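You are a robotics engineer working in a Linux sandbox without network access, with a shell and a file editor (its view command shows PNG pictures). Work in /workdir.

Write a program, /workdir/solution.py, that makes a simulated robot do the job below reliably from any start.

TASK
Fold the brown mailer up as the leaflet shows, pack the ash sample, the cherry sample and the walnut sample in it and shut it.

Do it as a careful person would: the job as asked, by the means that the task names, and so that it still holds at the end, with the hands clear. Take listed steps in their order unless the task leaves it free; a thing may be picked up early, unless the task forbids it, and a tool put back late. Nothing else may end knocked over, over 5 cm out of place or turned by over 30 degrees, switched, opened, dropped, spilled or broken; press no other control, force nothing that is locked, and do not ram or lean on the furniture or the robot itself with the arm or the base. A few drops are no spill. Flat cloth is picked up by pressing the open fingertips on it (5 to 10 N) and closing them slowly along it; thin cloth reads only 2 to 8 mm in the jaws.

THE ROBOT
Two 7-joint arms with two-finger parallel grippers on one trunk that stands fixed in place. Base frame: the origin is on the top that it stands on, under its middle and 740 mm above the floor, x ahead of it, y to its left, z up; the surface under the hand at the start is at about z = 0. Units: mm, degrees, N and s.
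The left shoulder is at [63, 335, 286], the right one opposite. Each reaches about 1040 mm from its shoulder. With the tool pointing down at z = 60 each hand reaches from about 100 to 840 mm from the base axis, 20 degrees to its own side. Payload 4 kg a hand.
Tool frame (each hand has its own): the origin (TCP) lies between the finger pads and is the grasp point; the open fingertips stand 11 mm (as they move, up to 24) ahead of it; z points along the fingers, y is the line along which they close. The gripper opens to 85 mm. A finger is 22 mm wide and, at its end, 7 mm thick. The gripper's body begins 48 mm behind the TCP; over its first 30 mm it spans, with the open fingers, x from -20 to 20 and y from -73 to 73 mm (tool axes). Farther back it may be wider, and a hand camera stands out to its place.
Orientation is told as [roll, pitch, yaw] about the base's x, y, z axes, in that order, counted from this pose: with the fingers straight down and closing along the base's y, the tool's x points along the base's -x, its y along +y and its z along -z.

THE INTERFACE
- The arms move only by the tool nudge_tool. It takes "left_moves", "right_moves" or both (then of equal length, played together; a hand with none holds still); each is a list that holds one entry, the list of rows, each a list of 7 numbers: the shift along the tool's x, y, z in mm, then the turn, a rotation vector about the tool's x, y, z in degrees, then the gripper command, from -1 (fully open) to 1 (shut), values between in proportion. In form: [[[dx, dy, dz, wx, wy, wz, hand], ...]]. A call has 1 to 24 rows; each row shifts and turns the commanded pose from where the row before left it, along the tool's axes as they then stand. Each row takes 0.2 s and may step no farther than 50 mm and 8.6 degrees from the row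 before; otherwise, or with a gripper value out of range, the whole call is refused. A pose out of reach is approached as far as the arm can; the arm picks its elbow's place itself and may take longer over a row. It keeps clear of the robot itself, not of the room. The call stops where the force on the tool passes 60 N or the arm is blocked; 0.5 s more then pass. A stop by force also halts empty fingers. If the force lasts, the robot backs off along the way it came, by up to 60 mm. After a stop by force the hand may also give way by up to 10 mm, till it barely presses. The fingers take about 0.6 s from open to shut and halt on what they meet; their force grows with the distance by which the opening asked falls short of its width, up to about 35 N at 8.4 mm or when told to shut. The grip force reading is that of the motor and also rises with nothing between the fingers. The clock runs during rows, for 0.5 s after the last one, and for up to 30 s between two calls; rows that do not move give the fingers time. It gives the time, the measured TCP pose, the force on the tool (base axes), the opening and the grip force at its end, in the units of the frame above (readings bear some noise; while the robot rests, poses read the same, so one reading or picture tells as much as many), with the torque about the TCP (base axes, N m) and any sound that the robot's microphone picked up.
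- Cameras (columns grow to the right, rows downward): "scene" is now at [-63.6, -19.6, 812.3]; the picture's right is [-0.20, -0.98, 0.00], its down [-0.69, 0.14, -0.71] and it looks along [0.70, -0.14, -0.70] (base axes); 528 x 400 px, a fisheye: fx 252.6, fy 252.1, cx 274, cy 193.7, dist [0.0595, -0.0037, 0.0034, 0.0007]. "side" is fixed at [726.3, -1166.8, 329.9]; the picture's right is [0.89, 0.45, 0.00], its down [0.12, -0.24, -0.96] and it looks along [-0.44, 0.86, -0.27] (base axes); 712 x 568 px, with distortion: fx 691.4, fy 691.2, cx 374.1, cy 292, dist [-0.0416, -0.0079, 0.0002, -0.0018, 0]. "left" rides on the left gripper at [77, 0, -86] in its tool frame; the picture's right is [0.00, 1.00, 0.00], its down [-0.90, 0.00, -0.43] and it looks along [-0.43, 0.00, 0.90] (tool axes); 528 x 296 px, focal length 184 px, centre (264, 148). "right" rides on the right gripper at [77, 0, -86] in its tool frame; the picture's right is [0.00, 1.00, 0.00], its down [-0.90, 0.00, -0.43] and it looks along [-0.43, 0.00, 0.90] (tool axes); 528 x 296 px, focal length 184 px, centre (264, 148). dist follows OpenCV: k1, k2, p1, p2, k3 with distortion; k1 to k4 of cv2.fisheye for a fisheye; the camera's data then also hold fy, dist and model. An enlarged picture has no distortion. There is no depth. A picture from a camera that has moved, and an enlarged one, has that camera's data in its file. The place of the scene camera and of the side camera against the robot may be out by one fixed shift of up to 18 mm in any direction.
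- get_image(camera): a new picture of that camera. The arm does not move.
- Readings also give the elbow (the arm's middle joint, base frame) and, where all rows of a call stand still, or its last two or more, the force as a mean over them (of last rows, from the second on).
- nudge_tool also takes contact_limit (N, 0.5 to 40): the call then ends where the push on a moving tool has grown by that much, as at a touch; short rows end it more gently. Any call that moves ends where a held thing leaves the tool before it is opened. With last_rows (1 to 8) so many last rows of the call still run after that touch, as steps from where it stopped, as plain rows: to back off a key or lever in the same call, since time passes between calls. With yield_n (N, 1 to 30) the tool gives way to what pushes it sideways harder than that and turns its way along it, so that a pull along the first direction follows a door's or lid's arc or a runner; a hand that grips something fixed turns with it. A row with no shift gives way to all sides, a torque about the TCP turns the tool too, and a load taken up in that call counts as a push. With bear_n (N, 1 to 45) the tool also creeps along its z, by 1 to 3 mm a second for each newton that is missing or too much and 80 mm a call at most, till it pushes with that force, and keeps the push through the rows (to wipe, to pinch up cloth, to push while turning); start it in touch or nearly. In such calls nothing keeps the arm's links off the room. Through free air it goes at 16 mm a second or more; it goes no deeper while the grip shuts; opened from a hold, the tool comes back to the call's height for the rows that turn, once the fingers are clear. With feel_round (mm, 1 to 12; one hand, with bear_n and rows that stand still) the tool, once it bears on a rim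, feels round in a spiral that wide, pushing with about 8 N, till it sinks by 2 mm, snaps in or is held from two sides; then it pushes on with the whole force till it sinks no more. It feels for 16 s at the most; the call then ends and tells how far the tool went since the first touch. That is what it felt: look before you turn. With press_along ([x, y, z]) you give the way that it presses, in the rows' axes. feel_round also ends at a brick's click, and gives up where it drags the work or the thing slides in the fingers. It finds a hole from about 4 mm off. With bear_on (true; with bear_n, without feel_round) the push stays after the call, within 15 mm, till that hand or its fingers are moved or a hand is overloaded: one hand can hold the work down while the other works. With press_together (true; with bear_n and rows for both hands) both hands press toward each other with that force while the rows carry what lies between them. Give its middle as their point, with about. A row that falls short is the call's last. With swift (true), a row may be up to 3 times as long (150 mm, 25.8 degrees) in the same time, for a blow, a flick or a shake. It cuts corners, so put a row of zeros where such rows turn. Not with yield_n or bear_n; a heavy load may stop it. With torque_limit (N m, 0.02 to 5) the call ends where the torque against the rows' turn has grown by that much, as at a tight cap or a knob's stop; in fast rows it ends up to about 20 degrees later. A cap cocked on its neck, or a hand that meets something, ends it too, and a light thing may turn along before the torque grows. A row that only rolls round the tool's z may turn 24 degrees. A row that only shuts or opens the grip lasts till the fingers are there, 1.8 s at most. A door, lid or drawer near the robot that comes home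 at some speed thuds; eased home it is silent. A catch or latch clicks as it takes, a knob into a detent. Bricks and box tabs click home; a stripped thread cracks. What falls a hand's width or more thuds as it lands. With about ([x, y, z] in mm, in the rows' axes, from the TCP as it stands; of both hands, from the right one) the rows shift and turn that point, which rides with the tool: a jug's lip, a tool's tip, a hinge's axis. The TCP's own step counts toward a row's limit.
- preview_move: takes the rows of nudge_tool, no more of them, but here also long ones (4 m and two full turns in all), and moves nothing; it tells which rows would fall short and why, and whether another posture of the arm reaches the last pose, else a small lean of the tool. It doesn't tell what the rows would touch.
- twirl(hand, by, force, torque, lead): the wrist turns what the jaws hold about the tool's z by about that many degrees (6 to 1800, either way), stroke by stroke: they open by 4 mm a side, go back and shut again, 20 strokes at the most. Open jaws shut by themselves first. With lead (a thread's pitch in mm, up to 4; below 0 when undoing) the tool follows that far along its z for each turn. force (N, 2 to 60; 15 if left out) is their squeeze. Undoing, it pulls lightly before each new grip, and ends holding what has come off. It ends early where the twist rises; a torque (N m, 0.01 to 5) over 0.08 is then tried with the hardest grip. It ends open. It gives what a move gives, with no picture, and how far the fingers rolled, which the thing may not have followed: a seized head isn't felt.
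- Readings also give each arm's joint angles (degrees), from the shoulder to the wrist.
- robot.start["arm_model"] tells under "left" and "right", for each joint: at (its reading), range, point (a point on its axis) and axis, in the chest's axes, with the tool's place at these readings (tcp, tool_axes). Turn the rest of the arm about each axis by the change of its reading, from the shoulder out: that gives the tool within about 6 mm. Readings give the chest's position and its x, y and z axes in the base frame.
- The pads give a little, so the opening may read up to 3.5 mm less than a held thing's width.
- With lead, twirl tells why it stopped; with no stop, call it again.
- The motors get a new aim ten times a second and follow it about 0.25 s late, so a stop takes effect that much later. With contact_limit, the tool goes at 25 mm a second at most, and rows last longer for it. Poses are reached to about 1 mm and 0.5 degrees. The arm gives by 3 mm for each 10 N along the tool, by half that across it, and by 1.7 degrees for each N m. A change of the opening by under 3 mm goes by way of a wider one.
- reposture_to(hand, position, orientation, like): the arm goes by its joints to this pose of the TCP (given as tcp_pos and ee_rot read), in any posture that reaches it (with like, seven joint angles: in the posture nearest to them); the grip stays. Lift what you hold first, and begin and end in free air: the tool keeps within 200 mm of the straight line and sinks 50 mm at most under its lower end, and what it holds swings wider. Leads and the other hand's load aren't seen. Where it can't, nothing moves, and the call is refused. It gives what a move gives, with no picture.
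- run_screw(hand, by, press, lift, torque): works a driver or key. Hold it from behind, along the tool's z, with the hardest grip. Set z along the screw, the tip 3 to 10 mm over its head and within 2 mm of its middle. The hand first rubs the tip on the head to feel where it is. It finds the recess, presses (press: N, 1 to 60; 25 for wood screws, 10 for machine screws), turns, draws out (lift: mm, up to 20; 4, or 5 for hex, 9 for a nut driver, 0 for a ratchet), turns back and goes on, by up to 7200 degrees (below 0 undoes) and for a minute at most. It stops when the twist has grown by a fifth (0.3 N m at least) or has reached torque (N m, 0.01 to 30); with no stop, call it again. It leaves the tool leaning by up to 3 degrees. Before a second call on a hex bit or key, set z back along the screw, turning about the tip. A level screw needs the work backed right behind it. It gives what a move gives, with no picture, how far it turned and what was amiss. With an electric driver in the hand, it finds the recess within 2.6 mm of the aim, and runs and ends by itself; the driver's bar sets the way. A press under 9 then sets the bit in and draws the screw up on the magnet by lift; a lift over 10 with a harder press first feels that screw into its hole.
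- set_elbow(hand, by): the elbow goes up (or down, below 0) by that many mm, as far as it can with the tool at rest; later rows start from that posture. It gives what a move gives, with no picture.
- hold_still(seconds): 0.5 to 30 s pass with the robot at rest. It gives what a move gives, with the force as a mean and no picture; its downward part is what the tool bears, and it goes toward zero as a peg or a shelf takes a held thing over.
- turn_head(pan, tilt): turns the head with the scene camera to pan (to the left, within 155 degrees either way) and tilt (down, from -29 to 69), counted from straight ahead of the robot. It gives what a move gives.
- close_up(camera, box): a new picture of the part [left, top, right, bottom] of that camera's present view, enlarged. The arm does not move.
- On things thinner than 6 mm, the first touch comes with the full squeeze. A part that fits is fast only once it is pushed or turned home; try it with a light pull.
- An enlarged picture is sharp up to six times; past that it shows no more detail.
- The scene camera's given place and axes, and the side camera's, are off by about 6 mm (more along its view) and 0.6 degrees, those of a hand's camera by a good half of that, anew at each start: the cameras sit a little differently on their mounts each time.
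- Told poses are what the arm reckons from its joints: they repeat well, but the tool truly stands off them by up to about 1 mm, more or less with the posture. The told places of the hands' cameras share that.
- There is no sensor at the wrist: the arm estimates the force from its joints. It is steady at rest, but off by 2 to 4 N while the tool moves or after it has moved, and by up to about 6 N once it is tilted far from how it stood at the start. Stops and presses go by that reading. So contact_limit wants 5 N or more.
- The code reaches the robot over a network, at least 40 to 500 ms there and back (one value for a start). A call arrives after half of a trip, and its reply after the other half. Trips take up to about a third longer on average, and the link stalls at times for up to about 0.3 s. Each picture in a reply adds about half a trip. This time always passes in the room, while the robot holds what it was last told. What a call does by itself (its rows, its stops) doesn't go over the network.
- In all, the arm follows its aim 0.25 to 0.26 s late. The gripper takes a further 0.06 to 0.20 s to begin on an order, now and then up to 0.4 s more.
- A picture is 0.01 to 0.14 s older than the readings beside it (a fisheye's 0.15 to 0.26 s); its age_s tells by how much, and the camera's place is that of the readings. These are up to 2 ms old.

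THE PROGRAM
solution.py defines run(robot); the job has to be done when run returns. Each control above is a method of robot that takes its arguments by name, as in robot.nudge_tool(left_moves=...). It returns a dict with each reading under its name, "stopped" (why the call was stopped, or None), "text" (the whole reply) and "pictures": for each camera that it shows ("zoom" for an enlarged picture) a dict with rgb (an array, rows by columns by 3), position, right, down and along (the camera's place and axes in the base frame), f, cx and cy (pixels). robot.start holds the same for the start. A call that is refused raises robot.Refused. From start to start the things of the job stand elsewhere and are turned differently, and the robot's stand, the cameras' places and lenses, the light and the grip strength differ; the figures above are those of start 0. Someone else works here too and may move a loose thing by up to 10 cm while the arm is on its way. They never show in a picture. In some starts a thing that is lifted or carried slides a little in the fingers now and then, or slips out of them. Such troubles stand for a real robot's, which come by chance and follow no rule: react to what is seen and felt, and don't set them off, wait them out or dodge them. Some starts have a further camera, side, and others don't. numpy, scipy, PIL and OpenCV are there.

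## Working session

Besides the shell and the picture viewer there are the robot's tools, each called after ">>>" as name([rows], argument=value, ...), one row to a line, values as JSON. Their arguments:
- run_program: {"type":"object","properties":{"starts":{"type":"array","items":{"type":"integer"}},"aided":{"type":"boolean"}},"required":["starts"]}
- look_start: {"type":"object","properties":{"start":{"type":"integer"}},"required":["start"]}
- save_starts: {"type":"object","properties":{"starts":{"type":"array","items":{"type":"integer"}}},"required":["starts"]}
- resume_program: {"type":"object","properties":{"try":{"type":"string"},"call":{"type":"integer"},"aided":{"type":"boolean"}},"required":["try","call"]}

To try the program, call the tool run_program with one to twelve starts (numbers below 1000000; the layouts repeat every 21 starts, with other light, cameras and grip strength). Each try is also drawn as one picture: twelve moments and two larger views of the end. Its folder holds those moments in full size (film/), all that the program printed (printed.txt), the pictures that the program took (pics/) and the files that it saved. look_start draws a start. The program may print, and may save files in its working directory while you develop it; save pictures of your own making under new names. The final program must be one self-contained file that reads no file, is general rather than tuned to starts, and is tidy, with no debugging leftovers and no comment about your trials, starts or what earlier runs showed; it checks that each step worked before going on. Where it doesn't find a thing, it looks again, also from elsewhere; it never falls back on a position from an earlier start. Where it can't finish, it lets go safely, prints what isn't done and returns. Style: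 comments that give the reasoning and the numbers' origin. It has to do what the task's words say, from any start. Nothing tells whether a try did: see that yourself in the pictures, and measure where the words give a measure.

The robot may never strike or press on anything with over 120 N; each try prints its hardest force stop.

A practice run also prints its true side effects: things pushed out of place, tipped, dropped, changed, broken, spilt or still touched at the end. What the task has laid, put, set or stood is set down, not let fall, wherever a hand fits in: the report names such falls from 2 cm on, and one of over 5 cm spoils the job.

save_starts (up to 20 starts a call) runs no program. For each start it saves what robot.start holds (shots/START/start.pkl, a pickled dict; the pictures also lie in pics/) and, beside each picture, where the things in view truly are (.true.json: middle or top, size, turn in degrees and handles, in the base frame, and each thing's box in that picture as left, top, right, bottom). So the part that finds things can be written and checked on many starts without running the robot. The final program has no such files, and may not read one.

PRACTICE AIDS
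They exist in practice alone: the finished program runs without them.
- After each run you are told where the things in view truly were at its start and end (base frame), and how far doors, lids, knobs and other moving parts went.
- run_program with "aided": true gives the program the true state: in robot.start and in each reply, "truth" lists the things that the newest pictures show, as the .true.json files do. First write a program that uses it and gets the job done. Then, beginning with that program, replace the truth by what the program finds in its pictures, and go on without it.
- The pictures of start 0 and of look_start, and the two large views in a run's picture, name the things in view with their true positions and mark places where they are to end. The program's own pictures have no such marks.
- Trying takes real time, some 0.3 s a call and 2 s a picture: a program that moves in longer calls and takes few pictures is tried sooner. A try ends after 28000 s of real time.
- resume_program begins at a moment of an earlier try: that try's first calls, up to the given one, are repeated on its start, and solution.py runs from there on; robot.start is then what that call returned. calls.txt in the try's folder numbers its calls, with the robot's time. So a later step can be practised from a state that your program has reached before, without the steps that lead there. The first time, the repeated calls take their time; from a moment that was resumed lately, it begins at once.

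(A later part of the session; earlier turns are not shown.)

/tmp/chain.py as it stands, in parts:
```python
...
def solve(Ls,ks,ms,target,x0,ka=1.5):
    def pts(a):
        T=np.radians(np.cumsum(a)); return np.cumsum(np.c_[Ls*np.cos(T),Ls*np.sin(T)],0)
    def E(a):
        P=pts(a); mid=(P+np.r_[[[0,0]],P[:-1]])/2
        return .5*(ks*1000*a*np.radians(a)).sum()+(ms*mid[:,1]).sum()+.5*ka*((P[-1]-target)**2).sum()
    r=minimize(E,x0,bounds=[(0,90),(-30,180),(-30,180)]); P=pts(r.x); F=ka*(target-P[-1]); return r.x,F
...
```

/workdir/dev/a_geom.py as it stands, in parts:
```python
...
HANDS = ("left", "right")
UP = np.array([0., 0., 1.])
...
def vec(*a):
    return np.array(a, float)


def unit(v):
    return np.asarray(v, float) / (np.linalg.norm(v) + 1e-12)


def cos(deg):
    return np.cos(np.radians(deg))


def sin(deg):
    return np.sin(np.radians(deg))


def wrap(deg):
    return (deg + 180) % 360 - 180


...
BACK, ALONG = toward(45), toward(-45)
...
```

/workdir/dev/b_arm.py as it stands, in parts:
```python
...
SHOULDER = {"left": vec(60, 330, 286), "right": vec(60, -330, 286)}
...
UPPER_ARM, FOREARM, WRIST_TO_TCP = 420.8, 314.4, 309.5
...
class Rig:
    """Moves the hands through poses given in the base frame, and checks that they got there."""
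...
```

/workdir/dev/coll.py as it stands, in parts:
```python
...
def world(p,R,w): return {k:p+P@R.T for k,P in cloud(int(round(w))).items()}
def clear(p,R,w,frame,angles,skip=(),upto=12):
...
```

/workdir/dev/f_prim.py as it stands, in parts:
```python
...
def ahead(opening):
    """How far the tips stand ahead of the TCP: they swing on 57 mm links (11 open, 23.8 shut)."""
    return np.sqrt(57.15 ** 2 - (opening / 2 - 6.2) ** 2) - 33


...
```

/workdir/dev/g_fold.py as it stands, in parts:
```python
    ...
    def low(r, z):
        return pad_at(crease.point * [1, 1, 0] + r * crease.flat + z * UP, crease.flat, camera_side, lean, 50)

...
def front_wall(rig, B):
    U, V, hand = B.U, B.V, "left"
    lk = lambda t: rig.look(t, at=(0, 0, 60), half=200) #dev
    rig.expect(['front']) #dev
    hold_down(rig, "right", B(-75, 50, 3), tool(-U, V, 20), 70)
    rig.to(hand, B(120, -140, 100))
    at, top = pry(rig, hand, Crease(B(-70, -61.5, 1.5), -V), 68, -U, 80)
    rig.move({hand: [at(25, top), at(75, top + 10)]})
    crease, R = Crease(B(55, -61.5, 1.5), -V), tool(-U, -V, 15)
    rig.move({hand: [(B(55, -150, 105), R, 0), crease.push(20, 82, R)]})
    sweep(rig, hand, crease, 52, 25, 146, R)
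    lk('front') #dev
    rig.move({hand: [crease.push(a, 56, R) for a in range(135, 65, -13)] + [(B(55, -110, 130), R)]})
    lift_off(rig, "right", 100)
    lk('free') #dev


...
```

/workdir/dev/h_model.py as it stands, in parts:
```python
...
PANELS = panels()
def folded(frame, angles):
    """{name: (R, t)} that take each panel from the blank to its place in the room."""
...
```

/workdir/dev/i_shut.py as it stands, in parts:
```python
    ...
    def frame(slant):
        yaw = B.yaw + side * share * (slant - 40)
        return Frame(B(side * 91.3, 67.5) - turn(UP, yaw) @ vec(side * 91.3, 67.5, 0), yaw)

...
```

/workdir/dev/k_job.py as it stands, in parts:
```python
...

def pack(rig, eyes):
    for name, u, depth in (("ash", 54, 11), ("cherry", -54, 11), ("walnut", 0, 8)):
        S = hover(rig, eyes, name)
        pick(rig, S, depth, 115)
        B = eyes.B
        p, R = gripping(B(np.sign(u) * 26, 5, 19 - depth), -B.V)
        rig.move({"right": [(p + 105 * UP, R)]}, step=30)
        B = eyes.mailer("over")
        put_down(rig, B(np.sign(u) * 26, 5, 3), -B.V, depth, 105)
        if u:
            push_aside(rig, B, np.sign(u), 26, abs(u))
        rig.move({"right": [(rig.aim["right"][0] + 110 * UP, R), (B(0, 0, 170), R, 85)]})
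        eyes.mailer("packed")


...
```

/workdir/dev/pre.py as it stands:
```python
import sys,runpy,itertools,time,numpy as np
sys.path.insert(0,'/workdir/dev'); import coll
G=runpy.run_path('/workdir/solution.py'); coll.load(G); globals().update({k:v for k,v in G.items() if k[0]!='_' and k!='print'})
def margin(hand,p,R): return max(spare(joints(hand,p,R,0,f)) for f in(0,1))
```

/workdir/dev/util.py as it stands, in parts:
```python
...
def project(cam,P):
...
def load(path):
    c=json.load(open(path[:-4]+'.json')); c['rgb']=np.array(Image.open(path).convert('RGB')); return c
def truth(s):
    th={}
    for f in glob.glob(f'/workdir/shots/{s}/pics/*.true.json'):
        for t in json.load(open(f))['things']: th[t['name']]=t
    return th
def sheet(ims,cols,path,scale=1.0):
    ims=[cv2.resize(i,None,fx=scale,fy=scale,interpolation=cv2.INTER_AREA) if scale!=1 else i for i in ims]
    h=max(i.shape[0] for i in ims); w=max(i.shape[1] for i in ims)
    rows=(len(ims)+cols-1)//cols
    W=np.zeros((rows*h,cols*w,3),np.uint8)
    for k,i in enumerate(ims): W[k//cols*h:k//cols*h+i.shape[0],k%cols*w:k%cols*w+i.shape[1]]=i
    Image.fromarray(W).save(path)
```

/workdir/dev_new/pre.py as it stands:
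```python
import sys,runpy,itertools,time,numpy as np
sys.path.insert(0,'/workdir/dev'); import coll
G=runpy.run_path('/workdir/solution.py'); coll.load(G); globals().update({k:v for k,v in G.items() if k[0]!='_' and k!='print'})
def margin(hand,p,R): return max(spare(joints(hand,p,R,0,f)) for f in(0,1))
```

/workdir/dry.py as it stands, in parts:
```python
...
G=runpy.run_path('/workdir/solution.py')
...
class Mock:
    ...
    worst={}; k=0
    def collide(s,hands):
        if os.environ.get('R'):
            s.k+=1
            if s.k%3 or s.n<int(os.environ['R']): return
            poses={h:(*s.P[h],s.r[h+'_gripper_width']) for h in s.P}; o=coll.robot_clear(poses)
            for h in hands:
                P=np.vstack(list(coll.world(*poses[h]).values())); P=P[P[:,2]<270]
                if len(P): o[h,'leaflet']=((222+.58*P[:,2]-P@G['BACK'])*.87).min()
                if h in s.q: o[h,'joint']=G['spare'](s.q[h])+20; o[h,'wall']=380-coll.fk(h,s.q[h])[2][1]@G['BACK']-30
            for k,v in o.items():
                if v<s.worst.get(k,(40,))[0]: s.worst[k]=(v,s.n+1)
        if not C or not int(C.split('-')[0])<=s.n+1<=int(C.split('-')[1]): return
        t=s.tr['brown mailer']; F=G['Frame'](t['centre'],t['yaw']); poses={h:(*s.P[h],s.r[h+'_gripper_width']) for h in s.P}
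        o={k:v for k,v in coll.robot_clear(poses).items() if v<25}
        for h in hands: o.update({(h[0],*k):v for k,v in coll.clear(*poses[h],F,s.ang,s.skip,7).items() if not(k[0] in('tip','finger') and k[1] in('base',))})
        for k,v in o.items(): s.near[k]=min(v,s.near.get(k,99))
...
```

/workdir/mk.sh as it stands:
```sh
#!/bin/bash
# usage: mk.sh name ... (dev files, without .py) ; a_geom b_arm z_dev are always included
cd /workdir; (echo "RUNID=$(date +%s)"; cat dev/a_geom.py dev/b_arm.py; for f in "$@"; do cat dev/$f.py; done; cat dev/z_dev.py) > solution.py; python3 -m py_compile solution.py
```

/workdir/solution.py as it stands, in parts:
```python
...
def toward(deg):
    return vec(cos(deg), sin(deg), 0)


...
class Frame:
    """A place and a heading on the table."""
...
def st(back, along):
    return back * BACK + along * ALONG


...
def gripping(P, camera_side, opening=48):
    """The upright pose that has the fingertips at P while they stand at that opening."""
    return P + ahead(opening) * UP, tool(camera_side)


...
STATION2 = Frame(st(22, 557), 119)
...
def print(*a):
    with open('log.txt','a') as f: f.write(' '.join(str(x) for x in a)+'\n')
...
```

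```bash
cd /workdir && sed -i 's/hold_down(rig, "right", B(-75, 50, 3), tool(-U, V, 20), 70)/hold_down(rig, "right", B(-75, 52, 3), tool(-U, V, 24), 70)/' dev/g_fold.py && python3 - <<'E'
s=open('dry.py').read()
s=s.replace("    def collide(s,hands):\n","""    low=[]
    def collide(s,hands):
        if os.environ.get('LOW') and s.n>=int(os.environ['LOW']):
            for h in hands:
                P=np.vstack(list(coll.world(*s.P[h],s.r[h+'_gripper_width']).values())); s.low.append(P[P[:,2]<26][::5])
            t=s.tr['brown mailer']; ang=dict(s.ang)
            for name,(M,tt) in G['folded'](G['Frame'](t['centre'],t['yaw']),ang).items():
                P=tt+G['PANELS'][name][3]@M.T; s.low.append(P[P[:,2]<26])
""")
s+="""
if m.low:
    P=np.vstack(m.low); S,T=P@G['BACK'],P@G['ALONG']
    print([(a,round(T[(S>=a)&(S<a+30)].max())) for a in range(-270,240,30) if ((S>=a)&(S<a+30)).any()])
"""
open('dry.py','w').write(s)
E
sed -i "s/for name, u, depth in ((\"ash\", 54, 11)/for name, u, depth in ((\"ash\", 54, 11)/" dev/k_job.py; ./mk.sh c_blank h_model d_steer f_prim g_fold i_shut k_job y_stub && sed 's/^    pack(rig, eyes)$//' solution.py > /tmp/sol.py && cp solution.py /tmp/keep.py && cp /tmp/sol.py solution.py && LOW=42 R=40 python3 dry.py 17; cp /tmp/keep.py solution.py
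python3 - <<'E'
import sys; sys.path.insert(0,'/workdir/dev')
from util import *
ims=[]
for s in (2,15,12):
  for c in ('scene','right'):
    cam=pickle.load(open(f'/workdir/shots/{s}/start.pkl','rb'))['pictures'][c]
    S,T=np.meshgrid(np.arange(400,-400,-2.),np.arange(100,1100,2.),indexing='ij')
    u,v=project(cam,np.stack([(S+T)/2**.5,(S-T)/2**.5,0*S],-1))
    im=cv2.remap(cam['rgb'],(u-.5).astype('f'),(v-.5).astype('f'),1)
    for t in (700,800,900): im[::8,(t-100)//2]=(255,255,0)
    ims.append(im)
sheet(ims[::2]+ims[1::2],3,'/workdir/pics/a.png')
E
```

```text
ok
calls 325 clock 463 elbow s max 329
WORST (joint+20, wall-30) right joint 29 #106; left leaflet 27 #51; hand hand 6 #55; right leaflet 30 #106; left joint 33 #174; left wall 21 #168; left mast 29 #175; left arm right 25 #204
[(-270, 600), (-240, 602), (-210, 593), (-180, 572), (-150, 645), (-120, 635), (-90, 649), (-60, 697), (-30, 666), (0, 760), (30, 760), (60, 761), (90, 754), (120, 749), (150, 723), (180, 719)]
```

View /workdir/pics/a.png

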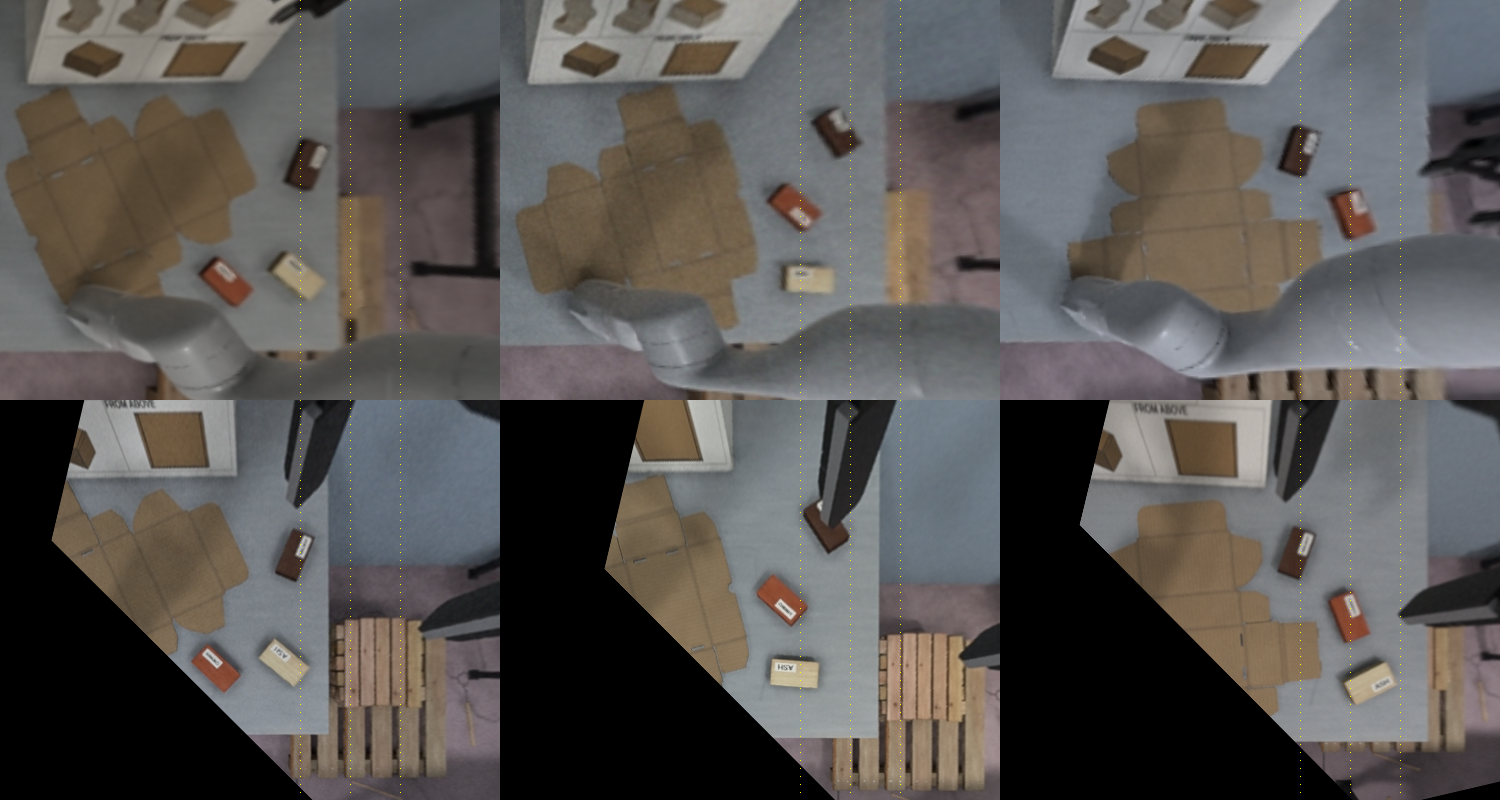

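```bash
cd /workdir && sed 's/^    pack(rig, eyes)$/    return/' solution.py > /tmp/sol.py && cp solution.py /tmp/keep.py && cp /tmp/sol.py solution.py && LOW=42 python3 dry.py 17; cp /tmp/keep.py solution.py
cat > /tmp/z.py <<'E'
exec(open('/workdir/dev/pre.py').read())
ang={'front':85,'back':85,'lid':-44,'tuck':26,**{(n,s):90 for n in('outer','top','inner','front ear','back ear') for s in(1,-1)}}
for yaw in (-45,45):
  print('long side heading',yaw)
  for s in range(-240,-40,30):
    row=[]
    for t in range(640,760,20):
        S=Frame(st(s,t),yaw); best=-1
        for side in (S.U,-S.U):
            if side@toward(-30)<-.3: continue
            m=99
            for z in (5,50,100,150):
                p,R=gripping(S(0,0,z),side); o=coll.clear(p,R,70,STATION2,ang,(),40); m=min([m]+[v for k,v in o.items() if k[1] not in('table','leaflet')])
            best=max(best,m)
        row.append(round(best))
    print(s,row)
E
python3 /tmp/z.py
python3 - <<'E'
import sys; sys.path.insert(0,'/workdir/dev')
from util import *
ims=[]
for s in range(20):
    cam=pickle.load(open(f'/workdir/shots/{s}/start.pkl','rb'))['pictures']['right']
    S,T=np.meshgrid(np.arange(300,-400,-3.),np.arange(450,1100,3.),indexing='ij')
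    u,v=project(cam,np.stack([(S+T)/2**.5,(S-T)/2**.5,0*S],-1))
    im=cv2.remap(cam['rgb'],(u-.5).astype('f'),(v-.5).astype('f'),1)
    for t in (750,850,950): im[::8,(t-450)//3]=(255,255,0)
    im[(300+270)//3,::8]=(255,255,0)
    ims.append(im)
sheet(ims,7,'/workdir/pics/a.png')
E
```

```text
ok
calls 222 clock 327 elbow s max 329
[(-270, 600), (-240, 602), (-210, 593), (-180, 572), (-150, 645), (-120, 635), (-90, 639), (-60, 659), (-30, 666), (0, 760), (30, 760), (60, 761), (90, 754), (120, 749), (150, 723), (180, 719)]
long side heading -45
-240 [20, 20, 20, 29, 99, 99]
-210 [0, 0, 0, 18, 33, 99]
-180 [0, 0, 0, 2, 8, 21]
-150 [0, 0, 0, 0, 0, 17]
-120 [0, 0, 0, 0, 3, 17]
-90 [0, 0, 0, 0, 17, 27]
-60 [0, 0, 0, 8, 26, 99]
long side heading 45
-240 [29, 32, 32, 36, 99, 99]
-210 [2, 2, 2, 15, 33, 99]
-180 [0, 0, 0, 5, 14, 16]
-150 [0, 0, 0, 0, 0, 3]
-120 [0, 0, 0, 0, 0, 0]
-90 [0, 0, 0, 0, 0, 7]
-60 [0, 0, 0, 0, 7, 24]
```

View /workdir/pics/a.png

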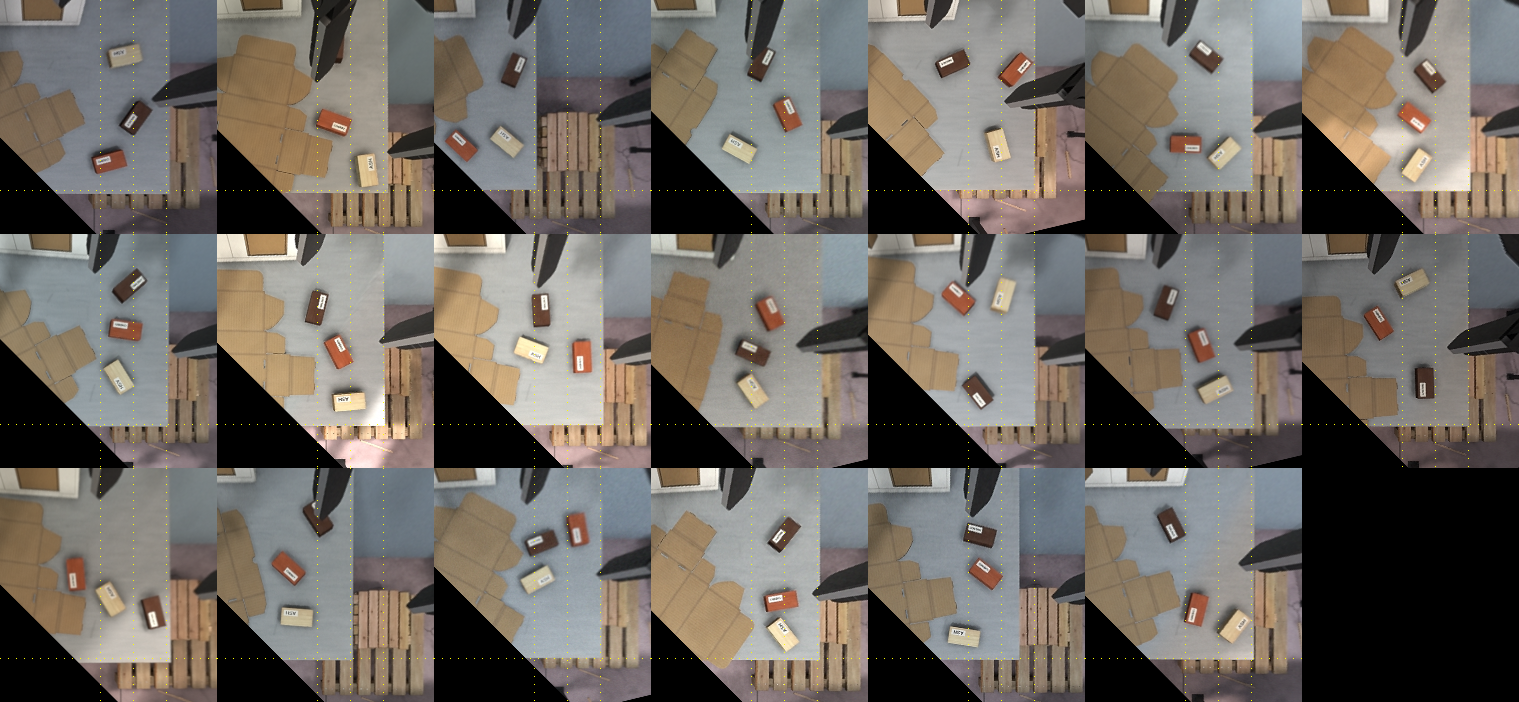

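```bash
cd /workdir && cat > /tmp/z.py <<'E'
import sys; sys.path.insert(0,'/workdir/dev')
from util import *
np.set_printoptions(precision=2,suppress=True,linewidth=200)
def col(cam,c,yaw,us,vs,z):
    U,V=np.meshgrid(us,vs); a=np.radians(yaw)
    P=np.stack([c[0]+U*np.cos(a)-V*np.sin(a),c[1]+U*np.sin(a)+V*np.cos(a),z+0*U],-1).reshape(-1,3)
    u,v=project(cam,P); H,W=cam['rgb'].shape[:2]; ok=(u>0)&(v>0)&(u<W-1)&(v<H-1)
    if ok.mean()<.3: return np.full(3,np.nan)
    return np.median(cam['rgb'][v[ok].astype(int),u[ok].astype(int)],0)
out={}
for cn in('right','scene'):
 for s in range(20):
    cam=pickle.load(open(f'/workdir/shots/{s}/start.pkl','rb'))['pictures'][cn]; t=truth(s)
    T=col(cam,np.array([730/2**.5,-730/2**.5]),45,np.arange(-100,200,5),np.arange(-20,20,5),0)
    row={'table':T}
    m=t['brown mailer']; row['card']=col(cam,m['centre'],m['yaw'],np.arange(-90,90,9),np.arange(-100,290,9),3)
    for n in('ash','cherry','walnut'):
        m=t[n+' sample']; row[n]=col(cam,m['centre'],m['yaw'],np.arange(-36,36,3),np.arange(-14,14,3),16)
    f=lambda c:(lambda l:np.array([l[0]-l[1],l[1]-l[2],l.mean()]))(np.log((c+4)/(T+4)))
    if cn=='right': print(s,T,*[f(row[n]) for n in('card','ash','cherry','walnut')])
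    for n in row: out.setdefault((cn,n),[]).append(f(row[n]))
for k,v in out.items(): print(k,np.nanpercentile(v,[10,50,90],axis=0).ravel())
E
python3 /tmp/z.py; python3 -c "
import pickle;d=pickle.load(open('/workdir/shots/3/start.pkl','rb'));print({k:(v if k not in('pictures','arm_model','text') else '...') for k,v in d.items()}); print({k:v for k,v in d['pictures']['scene'].items() if k!='rgb'});print({k:v for k,v in d['pictures']['right'].items() if k!='rgb'})"; grep -h '"f"' shots/*/pics/000_right.json | sed 's/.*"f"/f/' | head -8
```

```text
0 [117. 122. 130.] [ 0.19  0.28 -0.3 ] [0.11 0.21 0.13] [ 0.61  0.33 -0.4 ] [ 0.39  0.2  -0.9 ]
1 [142. 133. 122.] [ 0.15  0.26 -0.19] [0.06 0.19 0.33] [ 0.56  0.33 -0.37] [ 0.01  0.02 -1.19]
2 [124. 129. 135.] [ 0.18  0.28 -0.41] [0.09 0.21 0.23] [ 0.62  0.34 -0.44] [ 0.36  0.19 -0.92]
3 [136. 145. 146.] [ 0.19  0.3  -0.25] [0.1  0.2  0.26] [ 0.63  0.38 -0.46] [ 0.39  0.21 -0.96]
4 [163. 163. 161.] [ 0.18  0.29 -0.19] [0.1  0.2  0.18] [ 0.62  0.4  -0.56] [ 0.39  0.23 -0.95]
5 [147. 152. 153.] [ 0.2   0.28 -0.41] [0.1  0.19 0.21] [ 0.6   0.35 -0.55] [ 0.33  0.16 -0.76]
6 [162.  155.5 149. ] [ 0.18  0.29 -0.26] [0.08 0.19 0.28] [ 0.57  0.36 -0.38] [ 0.32  0.18 -0.78]
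7 [138. 148. 152.] [ 0.19  0.27 -0.25] [0.11 0.2  0.2 ] [ 0.63  0.38 -0.52] [ 0.37  0.18 -0.94]
8 [170.  162.5 157. ] [ 0.13  0.29 -0.14] [0.06 0.2  0.28] [ 0.58  0.38 -0.43] [ 0.32  0.21 -0.83]
9 [187. 187. 180.] [ 0.18  0.28 -0.22] [0.05 0.19 0.21] [ 0.61  0.36 -0.45] [ 0.37  0.22 -0.88]
10 [138. 136. 132.] [ 0.19  0.3  -0.21] [0.08 0.2  0.3 ] [ 0.6   0.35 -0.44] [ 0.33  0.19 -0.8 ]
11 [162. 161. 163.] [ 0.16  0.28 -0.24] [0.07 0.2  0.15] [ 0.58  0.35 -0.5 ] [ 0.31  0.19 -0.83]
12 [126.  126.5 130. ] [ 0.19  0.29 -0.25] [0.08 0.2  0.27] [ 0.6   0.37 -0.45] [ 0.36  0.23 -0.94]
13 [116. 116. 116.] [ 0.19  0.27 -0.24] [0.1  0.21 0.11] [ 0.62  0.38 -0.5 ] [ 0.34  0.19 -0.81]
14 [135. 133. 127.] [ 0.17  0.27 -0.29] [0.11 0.2  0.25] [ 0.63  0.37 -0.5 ] [ 0.39  0.22 -0.56]
15 [134. 140. 142.] [ 0.19  0.28 -0.25] [0.1  0.2  0.24] [ 0.62  0.37 -0.49] [ 0.37  0.2  -0.92]
16 [139. 149. 155.] [ 0.2   0.27 -0.21] [0.1  0.19 0.24] [ 0.61  0.34 -0.46] [ 0.36  0.2  -0.86]
17 [168.5 172.  171.5] [ 0.19  0.27 -0.2 ] [0.1  0.19 0.25] [ 0.59  0.35 -0.43] [ 0.34  0.18 -0.88]
18 [137.  145.  151.5] [ 0.19  0.26 -0.39] [0.1  0.2  0.25] [ 0.61  0.35 -0.45] [ 0.36  0.19 -0.91]
19 [140. 145. 151.] [ 0.16  0.27 -0.27] [0.15 0.26 0.24] [ 0.64  0.36 -0.42] [ 0.33  0.2  -0.9 ]
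('right', 'table') [0. 0. 0. 0. 0. 0. 0. 0. 0.]
('right', 'card') [ 0.16  0.27 -0.39  0.19  0.28 -0.25  0.19  0.29 -0.19]
('right', 'ash') [0.06 0.19 0.15 0.1  0.2  0.24 0.11 0.21 0.28]
('right', 'cherry') [ 0.58  0.34 -0.52  0.61  0.36 -0.45  0.63  0.38 -0.4 ]
('right', 'walnut') [ 0.32  0.18 -0.95  0.36  0.2  -0.89  0.39  0.22 -0.78]
('scene', 'table') [0. 0. 0. 0. 0. 0. 0. 0. 0.]
('scene', 'card') [ 0.16  0.24 -0.29  0.18  0.26 -0.22  0.2   0.29 -0.17]
('scene', 'ash') [-0.04 -0.02 -0.3   0.03  0.06  0.07  0.1   0.2   0.26]
('scene', 'cherry') [ 0.16  0.02 -0.5   0.57  0.33 -0.42  0.61  0.36 -0.14]
('scene', 'walnut') [-0.    0.02 -0.95  0.31  0.17 -0.86  0.36  0.21 -0.24]
{'stopped': None, 'text': '...', 'clock': 0.0, 'left_tcp_pos': [542.9, -20.3, 287.4], 'left_ee_rot': [0.0, 0.0, 0.0], 'left_wrist_force': [0.0, 0.0, 0.0], 'left_ft_torque': [0.0, 0.0, 0.0], 'left_gripper_width': 85.2, 'left_gripper_force': 0.0, 'left_joint angles': [33.2, 42.4, -6.7, 47.8, 4.5, 89.9, 141.8], 'left_elbow': [300.0, 178.9, 597.1], 'right_tcp_pos': [452.2, -601.4, 256.6], 'right_ee_rot': [0.0, 0.0, 0.0], 'right_wrist_force': [0.0, 0.0, 0.0], 'right_ft_torque': [0.0, 0.0, 0.0], 'right_gripper_width': 85.2, 'right_gripper_force': 0.2, 'right_joint angles': [-21.0, 25.7, 21.3, 84.1, -9.5, 72.0, -136.7], 'right_elbow': [230.1, -401.1, 664.1], 'chest position': [0.2, 0.1, 285.7], 'chest axes': [[1.0, 0.0, 0.0], [0.0, 1.0, 0.0], [0.0, 0.0, 1.0]], 'head pan, tilt': [-59.2, 56.0], 'pictures': '...', 'arm_model': '...'}
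{'position': array([-116.8,  -72.5,  794.3]), 'right': array([-0.8591, -0.5118,  0.    ]), 'down': array([-0.4245,  0.7127, -0.5585]), 'along': array([ 0.2858, -0.4798, -0.8295]), 'f': 252.6, 'cx': 274.0, 'cy': 193.7, 'fy': 252.1, 'dist': array([ 0.0595, -0.0037,  0.0034,  0.0007]), 'model': 'fisheye', 'age_s': 0.225}
{'position': array([ 375.6, -601.5,  343.6]), 'right': array([ 6.e-04,  1.e+00, -5.e-04]), 'down': array([ 9.021e-01, -4.000e-04,  4.315e-01]), 'along': array([ 4.315e-01, -6.000e-04, -9.021e-01]), 'f': 184.3, 'cx': 264.0, 'cy': 148.0, 'age_s': 0.032}
f: 184.3, "cx": 264.0, "cy": 148.0, "age_s": 0.025}
f: 184.3, "cx": 264.0, "cy": 148.0, "age_s": 0.021}
f: 184.3, "cx": 264.0, "cy": 148.0, "age_s": 0.086}
f: 184.3, "cx": 264.0, "cy": 148.0, "age_s": 0.091}
f: 184.3, "cx": 264.0, "cy": 148.0, "age_s": 0.08}
f: 184.3, "cx": 264.0, "cy": 148.0, "age_s": 0.047}
f: 184.3, "cx": 264.0, "cy": 148.0, "age_s": 0.083}
f: 184.3, "cx": 264.0, "cy": 148.0, "age_s": 0.031}
```

```bash
cd /workdir && cat > dev/j_see.py <<'E'


# ---------------------------------------------------------------- seeing

# Colours are told against the grey table, which cancels a camera's cast and gain:
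# log(red / green), log(green / blue) and log brightness, read off pictures of the things.
TINTS = {"table": (0, 0, 0), "card": (.19, .28, -.25), "ash": (.10, .20, .24), "cherry": (.61, .36, -.45),
         "walnut": (.36, .20, -.89), "floor": (.27, -.03, -.2), "black": (0, 0, -1.4)}
TINT_SPREAD = vec(.06, .05, .35)    # shadows change the brightness, hardly the hue


def robot_spheres(rig):
    """(x, y, z, radius) of spheres that cover both arms, to know what they hide."""
    spheres = []
    for hand in HANDS:
        (p, R), y, tip = rig.pose(hand), rig.width(hand) / 2, ahead(np.clip(rig.width(hand), 0, 85))
        parts = [(0, side * far, z, r) for side in (1, -1) for far, z, r in
                 ((y + 5, tip - 8, 16), (y + 7, tip - 28, 17), (y + 20, tip - 50, 22), (y / 2 + 25, -65, 26))]
        parts += [(0, 0, z, 50) for z in range(-95, -300, -35)] + [(66, 0, -90, 32), (56, 0, -168, 48)]
        spheres += [(*p + R @ part[:3], part[3]) for part in parts]
        chain = [SHOULDER[hand] * [1, 1, 0], SHOULDER[hand], vec(*rig.now[hand + "_elbow"]), p - WRIST_TO_TCP * R[:, 2]]
        spheres += [(*c, 64) for a, b in zip(chain, chain[1:]) for c in np.linspace(a, b, 10)]
    return np.array(spheres)


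class View:
    """A picture without distortion. `fix` mends the camera's told place: a shift (mm) and a
    turn (degrees), both in the axes of its mount."""

    def __init__(self, picture, camera, mount, spheres, fixes):
        self.camera, self.mount, self.fixes = camera, mount, fixes
        self.told = vec(*picture["position"]), np.array([picture[k] for k in ("right", "down", "along")])
        self.f, self.middle = picture["f"], vec(picture["cx"] - .5, picture["cy"] - .5)
        logs = np.log(cv2.GaussianBlur(picture["rgb"].astype(np.float32), (0, 0), .7) + 4)
        self.size = logs.shape[1::-1]

        position, axes = self.place()
        pixels = np.dstack(np.meshgrid(*[np.arange(1.5, n, 4) for n in self.size]))
        rays = np.dstack([(pixels - self.middle) / self.f, np.ones(pixels.shape[:2])]) @ axes
        rays /= np.linalg.norm(rays, axis=2, keepdims=True)
        to = spheres[:, :3] - position
        beyond = (to ** 2).sum(1) - spheres[:, 3] ** 2
        seen = ~(rays @ to[beyond > 0].T > np.sqrt(beyond[beyond > 0])).any(2)
        self.seen = cv2.resize(seen.astype(np.float32), self.size, interpolation=cv2.INTER_NEAREST)

        # Of all that shows where the table must be, the table is the least warm in hue.
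        ground = position - rays * position[2] / np.minimum(rays[..., 2:], -.01)
        near = logs[2::4, 2::4][:seen.shape[0], :seen.shape[1]]
        near = near[seen & (abs(ground @ BACK) < 230) & (abs(ground @ ALONG - 420) < 420) & (near.mean(2) > np.median(near) - .6)]
        self.usable = len(near) > 100
        if self.usable:
            warmth = near[:, 0] - near[:, 2]
            logs -= np.median(near[warmth < np.percentile(warmth, 8) + .14], axis=0)
        self.tint = np.dstack([logs[..., 0] - logs[..., 1], logs[..., 1] - logs[..., 2], logs.mean(2)])
        self.fields = {}

    def place(self, fix=None):
        fix = self.fixes[self.camera] if fix is None else fix
        return self.told[0] + self.mount @ fix[:3], self.told[1] @ Rotation.from_rotvec(self.mount @ fix[3:], degrees=True).as_matrix().T

    def pixels(self, P, fix=None):
        position, axes = self.place(fix)
        d = (P - position) @ axes.T
        return self.middle + self.f * d[..., :2] / np.maximum(d[..., 2:], 5)

    def field(self, stuff):
        """From -1 to 1: how much each pixel looks like that stuff."""
        if stuff not in self.fields:
            if stuff == "card":    # yellowness alone: it holds in shadow, and the pink floor has none
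                share = np.clip((.3 * self.tint[..., 0] + self.tint[..., 1]) / .3, 0, 1)
            else:
                odds = {k: np.exp(-np.linalg.norm((self.tint - tint) / TINT_SPREAD, axis=2)) for k, tint in TINTS.items()}
                share = odds[stuff] / sum(odds.values())
            self.fields[stuff] = (2 * share - 1).astype(np.float32)
        return self.fields[stuff]

    def read(self, image, pixels):
        return cv2.remap(image, pixels.astype(np.float32), None, cv2.INTER_LINEAR, borderValue=0)

    def evidence(self, stuff, P):
        """The field at a grid of points; 0 where they can't be seen."""
        return self.read(self.field(stuff) * self.seen, self.pixels(P))


def silhouette(slabs, to_pixels, size):
    """A slab is (R, t, the outline of its middle plane, half its thickness)."""
    mask = np.zeros(size[::-1], np.uint8)
    for R, t, outline, half in slabs:
        for z in (-half, 0, half):
            corners = np.clip(to_pixels(t + (outline + z * UP) @ R.T), -2000, 2000)
            cv2.fillPoly(mask, [np.round(corners * 8).astype(np.int32)], 1, shift=3)
    return mask


def search(views, stuff, shape, middle, reach, yaws, size, z, grid):
    """The frame within reach at which the shape best fills the stuff, seen from above on the
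    plane z, and the share of the evidence that agrees. `size` bounds the shape's radius."""
    n, m = int(size / grid) + 4, int(reach / grid)
    steps = grid * np.arange(-n - m, n + m + 1)
    P = np.dstack([*np.meshgrid(middle[0] + steps, middle[1] + steps), np.full((len(steps),) * 2, z)])
    maps, best = [view.evidence(stuff, P) for view in views], (-np.inf,)
    for yaw in yaws:
        slabs, score, forms = shape(Frame(middle, yaw)), 0, []
        for view, evidence in zip(views, maps):
            C = view.place()[0]
            mask = silhouette(slabs, lambda Q: n + (C + (Q - C) * (z - C[2]) / np.minimum(Q[:, 2:] - C[2], -20) - middle)[:, :2] / grid, (2 * n + 1,) * 2)
            forms.append(2 * mask.astype(np.float32) - cv2.dilate(mask, np.ones((7, 7))))    # with a rim that counts against
            score = score + cv2.matchTemplate(evidence, forms[-1], cv2.TM_CCORR)
        j, i = np.unravel_index(score.argmax(), score.shape)
        if score[j, i] > best[0]:
            most = sum((abs(form) * (evidence[j:j + 2 * n + 1, i:i + 2 * n + 1] != 0)).sum() for form, evidence in zip(forms, maps))
            best = score[j, i], Frame(middle[:2] + grid * vec(i - m, j - m), yaw), score[j, i] / max(most, abs(forms[0]).sum() / 3)
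    return best[1:]


def rim(slabs):
    """Points along all the slabs' edges: (slab, point, the edge's outward normal) in the slab's own axes."""
    parts = []
    for k, (_, _, outline, _) in enumerate(slabs):
        ahead_of = np.roll(outline, -1, 0)
        sense = np.sign(np.cross(outline, ahead_of)[:, 2].sum())
        for a, b in zip(outline, ahead_of):
            count = int(np.linalg.norm(b - a) / 7)
            parts += [(k, *a + (b - a) * (i + .5) / count, *sense * unit(np.cross(b - a, UP))) for i in range(count)]
    parts = np.array(parts)
    return parts[:, 0].astype(int), parts[:, 1:4], parts[:, 4:]


def edges(view, stuff, slabs, which, points, normals, span):
    """Finds where the stuff ends, up to `span` mm from the model's outline in that view.
    Returns the model's points (slab, local place), the pixels found, their normals and mm a pixel."""
    R, t, half = (np.array([slab[k] for slab in slabs])[which] for k in (0, 1, 3))

    def world(local):
        return t + np.einsum("nij,nj->ni", R, local)

    eye = np.einsum("nji,nj->ni", R, view.place()[0] - world(points))
    # Where the cut edge faces the camera, the outline runs along the slab's far face.
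    points = points - (half * np.sign(eye[:, 2]) * np.sign((eye * normals).sum(1)))[:, None] * UP
    at = view.pixels(world(points))
    along, out = (view.pixels(world(points + d)) - at for d in (np.cross(UP, normals), normals))
    across = along[:, ::-1] * [1, -1] / (np.linalg.norm(along, axis=1, keepdims=True) + 1e-9)
    across *= np.sign((across * out).sum(1))[:, None]
    scale = np.linalg.norm(eye, axis=1) / view.f
    steps = np.linspace(-1, 1, 41)[None] * (span / scale + 2.5)[:, None]
    lines = at[:, None] + steps[..., None] * across[:, None]
    inside = view.read(silhouette(slabs, view.pixels, view.size).astype(np.float32), lines)
    keep = (view.read(view.seen, lines).min(1) > .99) & ((inside * (steps > 1.8)).max(1) < .5)
    fall = sum(sign * view.read(view.field(stuff), lines - sign * 1.3 * across[:, None]) for sign in (1, -1))
    peak = (fall * np.exp(-np.linspace(-.7, .7, 41) ** 2)).argmax(1)
    rows = np.arange(len(peak))
    mass = np.clip(fall - .5 * fall[rows, peak, None], 0, None) * (abs(steps - steps[rows, peak, None]) < 2.5) + 1e-9
    offset = (mass * steps).sum(1) / mass.sum(1)
    found = keep & (fall[rows, peak] > .6) & (peak % 40 > 0)
    return (which[found], points[found], (at + offset[:, None] * across)[found], across[found], scale[found]), keep.sum()


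def fit(views, stuff, shape, start, weight, spans, fixes=lambda x, view: None):
    """Least squares of the model's outline on the edges seen. `shape` makes slabs of the numbers,
    which are believed to be `start` with the information matrix `weight`.
    Returns them, their new information, and the share and count of outline points that agree."""
    x, outline = start.copy(), rim(shape(start))
    for span in spans:
        for view in views:
            if fixes(x, view) is not None:
                view.fixes[view.camera] = fixes(x, view)
        matches, expected = zip(*[edges(view, stuff, shape(x), *outline, span) for view in views])
        # A pixel's third, and a millimetre for the model. Neighbours err alike: 1 in 6 counts.
        noise = np.concatenate([np.hypot(m[4] / 3, 1) for m in matches])

        def misses(x):
            R, t = (np.array([slab[k] for slab in shape(x)]) for k in (0, 1))
            return np.concatenate([((view.pixels(t[k] + np.einsum("nij,nj->ni", R[k], local), fixes(x, view)) - pixels) * across).sum(1) * scale
                                   for view, (k, local, pixels, across, scale) in zip(views, matches)]) / noise

        miss = misses(x)
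        slope = np.column_stack([(misses(x + .05 * step) - miss) / .05 for step in np.eye(len(x))])
        change = np.zeros(len(x))
        for width in np.geomspace(span, 1 + span / 6, 5):
            trusted = slope.T / (1 + ((miss + slope @ change) / width) ** 2) ** 2 / 6
            information = weight + trusted @ slope
            change = np.linalg.solve(information, weight @ (start - x) - trusted @ miss)
        x = x + change
    agree = (abs(miss + slope @ change) < 2).sum()
    return x, information, agree / max(sum(expected), 1), agree


def mailer_slabs(frame, angles):
    return [(R, t, PANELS[name][3], 1.5) for name, (R, t) in folded(frame, angles).items()]


SAMPLE = vec((45, 24, 8), (-45, 24, 8), (-45, -24, 8), (45, -24, 8))    # 90 by 48 by 16


def sample_slabs(frame, floor=0):
    return [(frame.M, frame.c + floor * UP, SAMPLE, 8)]
E
cat > /tmp/z.py <<'E'
exec(open('/workdir/dev/pre.py').read())
from util import truth,sheet
import pickle,types
class R:
    def __init__(s,now): s.now=now
    pose=Rig.pose; width=Rig.width
ims=[]
for s in range(20):
    d=pickle.load(open(f'/workdir/shots/{s}/start.pkl','rb')); t=truth(s); rig=R(d); t0=time.time()
    fixes={'right':np.zeros(6)}
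    v=View(d['pictures']['right'],'right',rig.pose('right')[1],robot_spheres(rig),fixes)
    out=[]
    for n in('ash','cherry','walnut'):
        F,q=search([v],n,sample_slabs,st(-20,730),330,range(0,180,10),56,16,3)
        x,I,sh,c=fit([v],n,lambda x:sample_slabs(Frame(x,x[2])),vec(*F.c[:2],F.yaw),np.eye(3)/100,(6,4,3))
        T=t[n+' sample']; out.append('%s q%.2f sh%.2f/%d e %.0f %.0f %.0f'%(n[0],q,sh,c,*(x[:2]-T['centre'][:2]),wrap(2*(x[2]-T['yaw']))/2))
    t1=time.time()
    F,q=search([v],'card',lambda F:mailer_slabs(F,{}),st(-80,450),220,range(0,360,5),325,3,6)
    t2=time.time()
    x,I,sh,c=fit([v],'card',lambda x:mailer_slabs(Frame(x,x[2]),{}),vec(*F.c[:2],F.yaw),np.eye(3)/400,(14,8,5,4))
    T=t['brown mailer']; print(s,*out,'| M q%.2f sh%.2f/%d e %.0f %.0f %.1f'%(q,sh,c,*(x[:2]-T['centre'][:2]),wrap(x[2]-T['yaw'])),'%.1f %.1f %.1f'%(t1-t0,t2-t1,time.time()-t2))
    if s<3: ims+=[(d['pictures']['right']['rgb']*(.6+.4*v.seen[...,None])).astype('u1')]+[np.dstack([127+127*v.field(k) for k in ks]).astype('u1') for ks in(('cherry','ash','walnut'),('card','table','floor'))]
sheet(ims,3,'/workdir/pics/a.png')
E
./mk.sh c_blank h_model d_steer f_prim g_fold i_shut j_see k_job y_stub && timeout 500 python3 /tmp/z.py
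```

```text
0 a q0.55 sh0.67/24 e 1 -4 -1 c q0.57 sh0.44/16 e 2 -4 1 w q0.48 sh0.44/12 e 2 -5 -5 | M q0.92 sh0.67/87 e -1 -1 0.0 0.2 0.2 0.1
1 a q0.51 sh0.83/29 e 4 -4 -0 c q0.56 sh0.56/20 e 5 -3 1 w q0.52 sh0.00/0 e -101 -339 79 | M q0.91 sh0.84/117 e 1 -3 0.5 0.2 0.2 0.1
2 a q0.58 sh1.00/36 e 5 1 1 c q0.41 sh0.44/16 e 9 3 1 w q0.41 sh0.17/6 e 1 5 16 | M q0.91 sh0.75/88 e 3 -3 0.2 0.2 0.2 0.1
3 a q0.59 sh0.89/32 e -2 -1 -0 c q0.54 sh0.47/17 e 4 -1 -0 w q0.66 sh0.85/11 e 3 3 4 | M q0.89 sh0.91/85 e -1 -1 0.2 0.2 0.2 0.1
4 a q0.55 sh0.86/31 e 0 5 -0 c q0.52 sh0.22/6 e -10 6 30 w q0.54 sh0.58/21 e 4 2 -0 | M q0.92 sh0.93/98 e 2 2 -0.2 0.2 0.2 0.1
5 a q0.57 sh1.00/36 e -1 1 -0 c q0.43 sh0.44/16 e 0 -4 0 w q0.36 sh0.25/9 e -20 -1 22 | M q0.90 sh0.87/131 e -1 -0 0.3 0.2 0.2 0.1
6 a q0.60 sh1.00/36 e 2 -1 -0 c q0.42 sh0.31/11 e 1 -3 10 w q0.43 sh0.22/8 e -17 -6 25 | M q0.88 sh0.57/81 e 1 -4 0.2 0.2 0.2 0.1
7 a q0.57 sh1.00/36 e -1 -0 -0 c q0.54 sh0.44/16 e 1 5 -0 w q0.46 sh0.25/9 e -4 13 26 | M q0.86 sh0.71/76 e 0 4 -0.5 0.2 0.2 0.1
8 a q0.55 sh0.50/18 e -1 -0 0 c q0.55 sh0.44/16 e 1 2 0 w q0.54 sh0.53/19 e 1 -0 0 | M q0.91 sh0.87/111 e -1 -2 0.1 0.2 0.2 0.1
9 a q0.57 sh1.00/36 e 3 -1 -0 c q0.53 sh0.47/17 e -2 0 1 w q0.51 sh0.60/18 e 6 -1 0 | M q0.93 sh0.85/92 e 2 -5 0.4 0.2 0.2 0.1
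10 a q0.59 sh0.69/25 e 2 -7 -0 c q0.49 sh0.33/12 e 5 -3 -10 w q0.45 sh0.50/18 e 7 -7 0 | M q0.89 sh0.89/108 e 4 -4 -0.4 0.2 0.2 0.1
11 a q0.56 sh1.00/36 e -6 2 0 c q0.54 sh0.22/8 e -15 -4 31 w q0.44 sh0.50/18 e -4 -1 -1 | M q0.90 sh0.87/100 e -5 -1 0.5 0.2 0.2 0.1
12 a q0.60 sh0.69/25 e -4 -6 -1 c q0.51 sh0.44/16 e 2 -3 0 w q0.44 sh0.50/18 e 1 -3 0 | M q0.93 sh0.87/110 e -4 -3 -0.2 0.2 0.2 0.1
13 a q0.54 sh0.83/30 e -9 -5 -0 c q0.50 sh0.50/18 e -1 -3 -1 w q0.54 sh0.47/17 e -5 3 0 | M q0.89 sh0.81/96 e -3 -6 1.0 0.2 0.2 0.1
14 a q0.55 sh0.58/21 e -2 -6 -1 c q0.50 sh0.50/18 e -6 -1 1 w q0.45 sh0.47/17 e -5 -4 -0 | M q0.87 sh0.66/86 e -5 -1 -0.0 0.2 0.2 0.1
15 a q0.59 sh0.83/30 e 0 2 -0 c q0.48 sh0.53/19 e 2 3 5 w q0.56 sh0.67/2 e 16 -22 79 | M q0.91 sh0.72/59 e 4 8 0.2 0.2 0.2 0.1
16 a q0.61 sh1.00/36 e 2 0 -1 c q0.41 sh0.44/16 e -10 -1 -1 w q0.41 sh0.33/12 e 5 -3 -9 | M q0.85 sh0.68/88 e 2 -3 0.4 0.2 0.2 0.1
17 a q0.58 sh0.83/30 e 1 -1 -1 c q0.46 sh0.47/17 e -1 3 -0 w q0.44 sh0.44/16 e 4 1 0 | M q0.90 sh0.88/126 e 1 -2 0.1 0.3 0.2 0.1
18 a q0.59 sh1.00/36 e 1 1 0 c q0.52 sh0.22/8 e -10 -5 23 w q0.49 sh0.26/8 e -9 -9 22 | M q0.90 sh0.82/98 e 0 -3 0.1 0.3 0.3 0.1
19 a q0.16 sh0.28/10 e 45 1 36 c q0.58 sh0.58/21 e 1 3 -0 w q0.43 sh0.44/16 e 4 -3 -1 | M q0.88 sh0.88/114 e 2 1 0.2 0.3 0.2 0.1
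```

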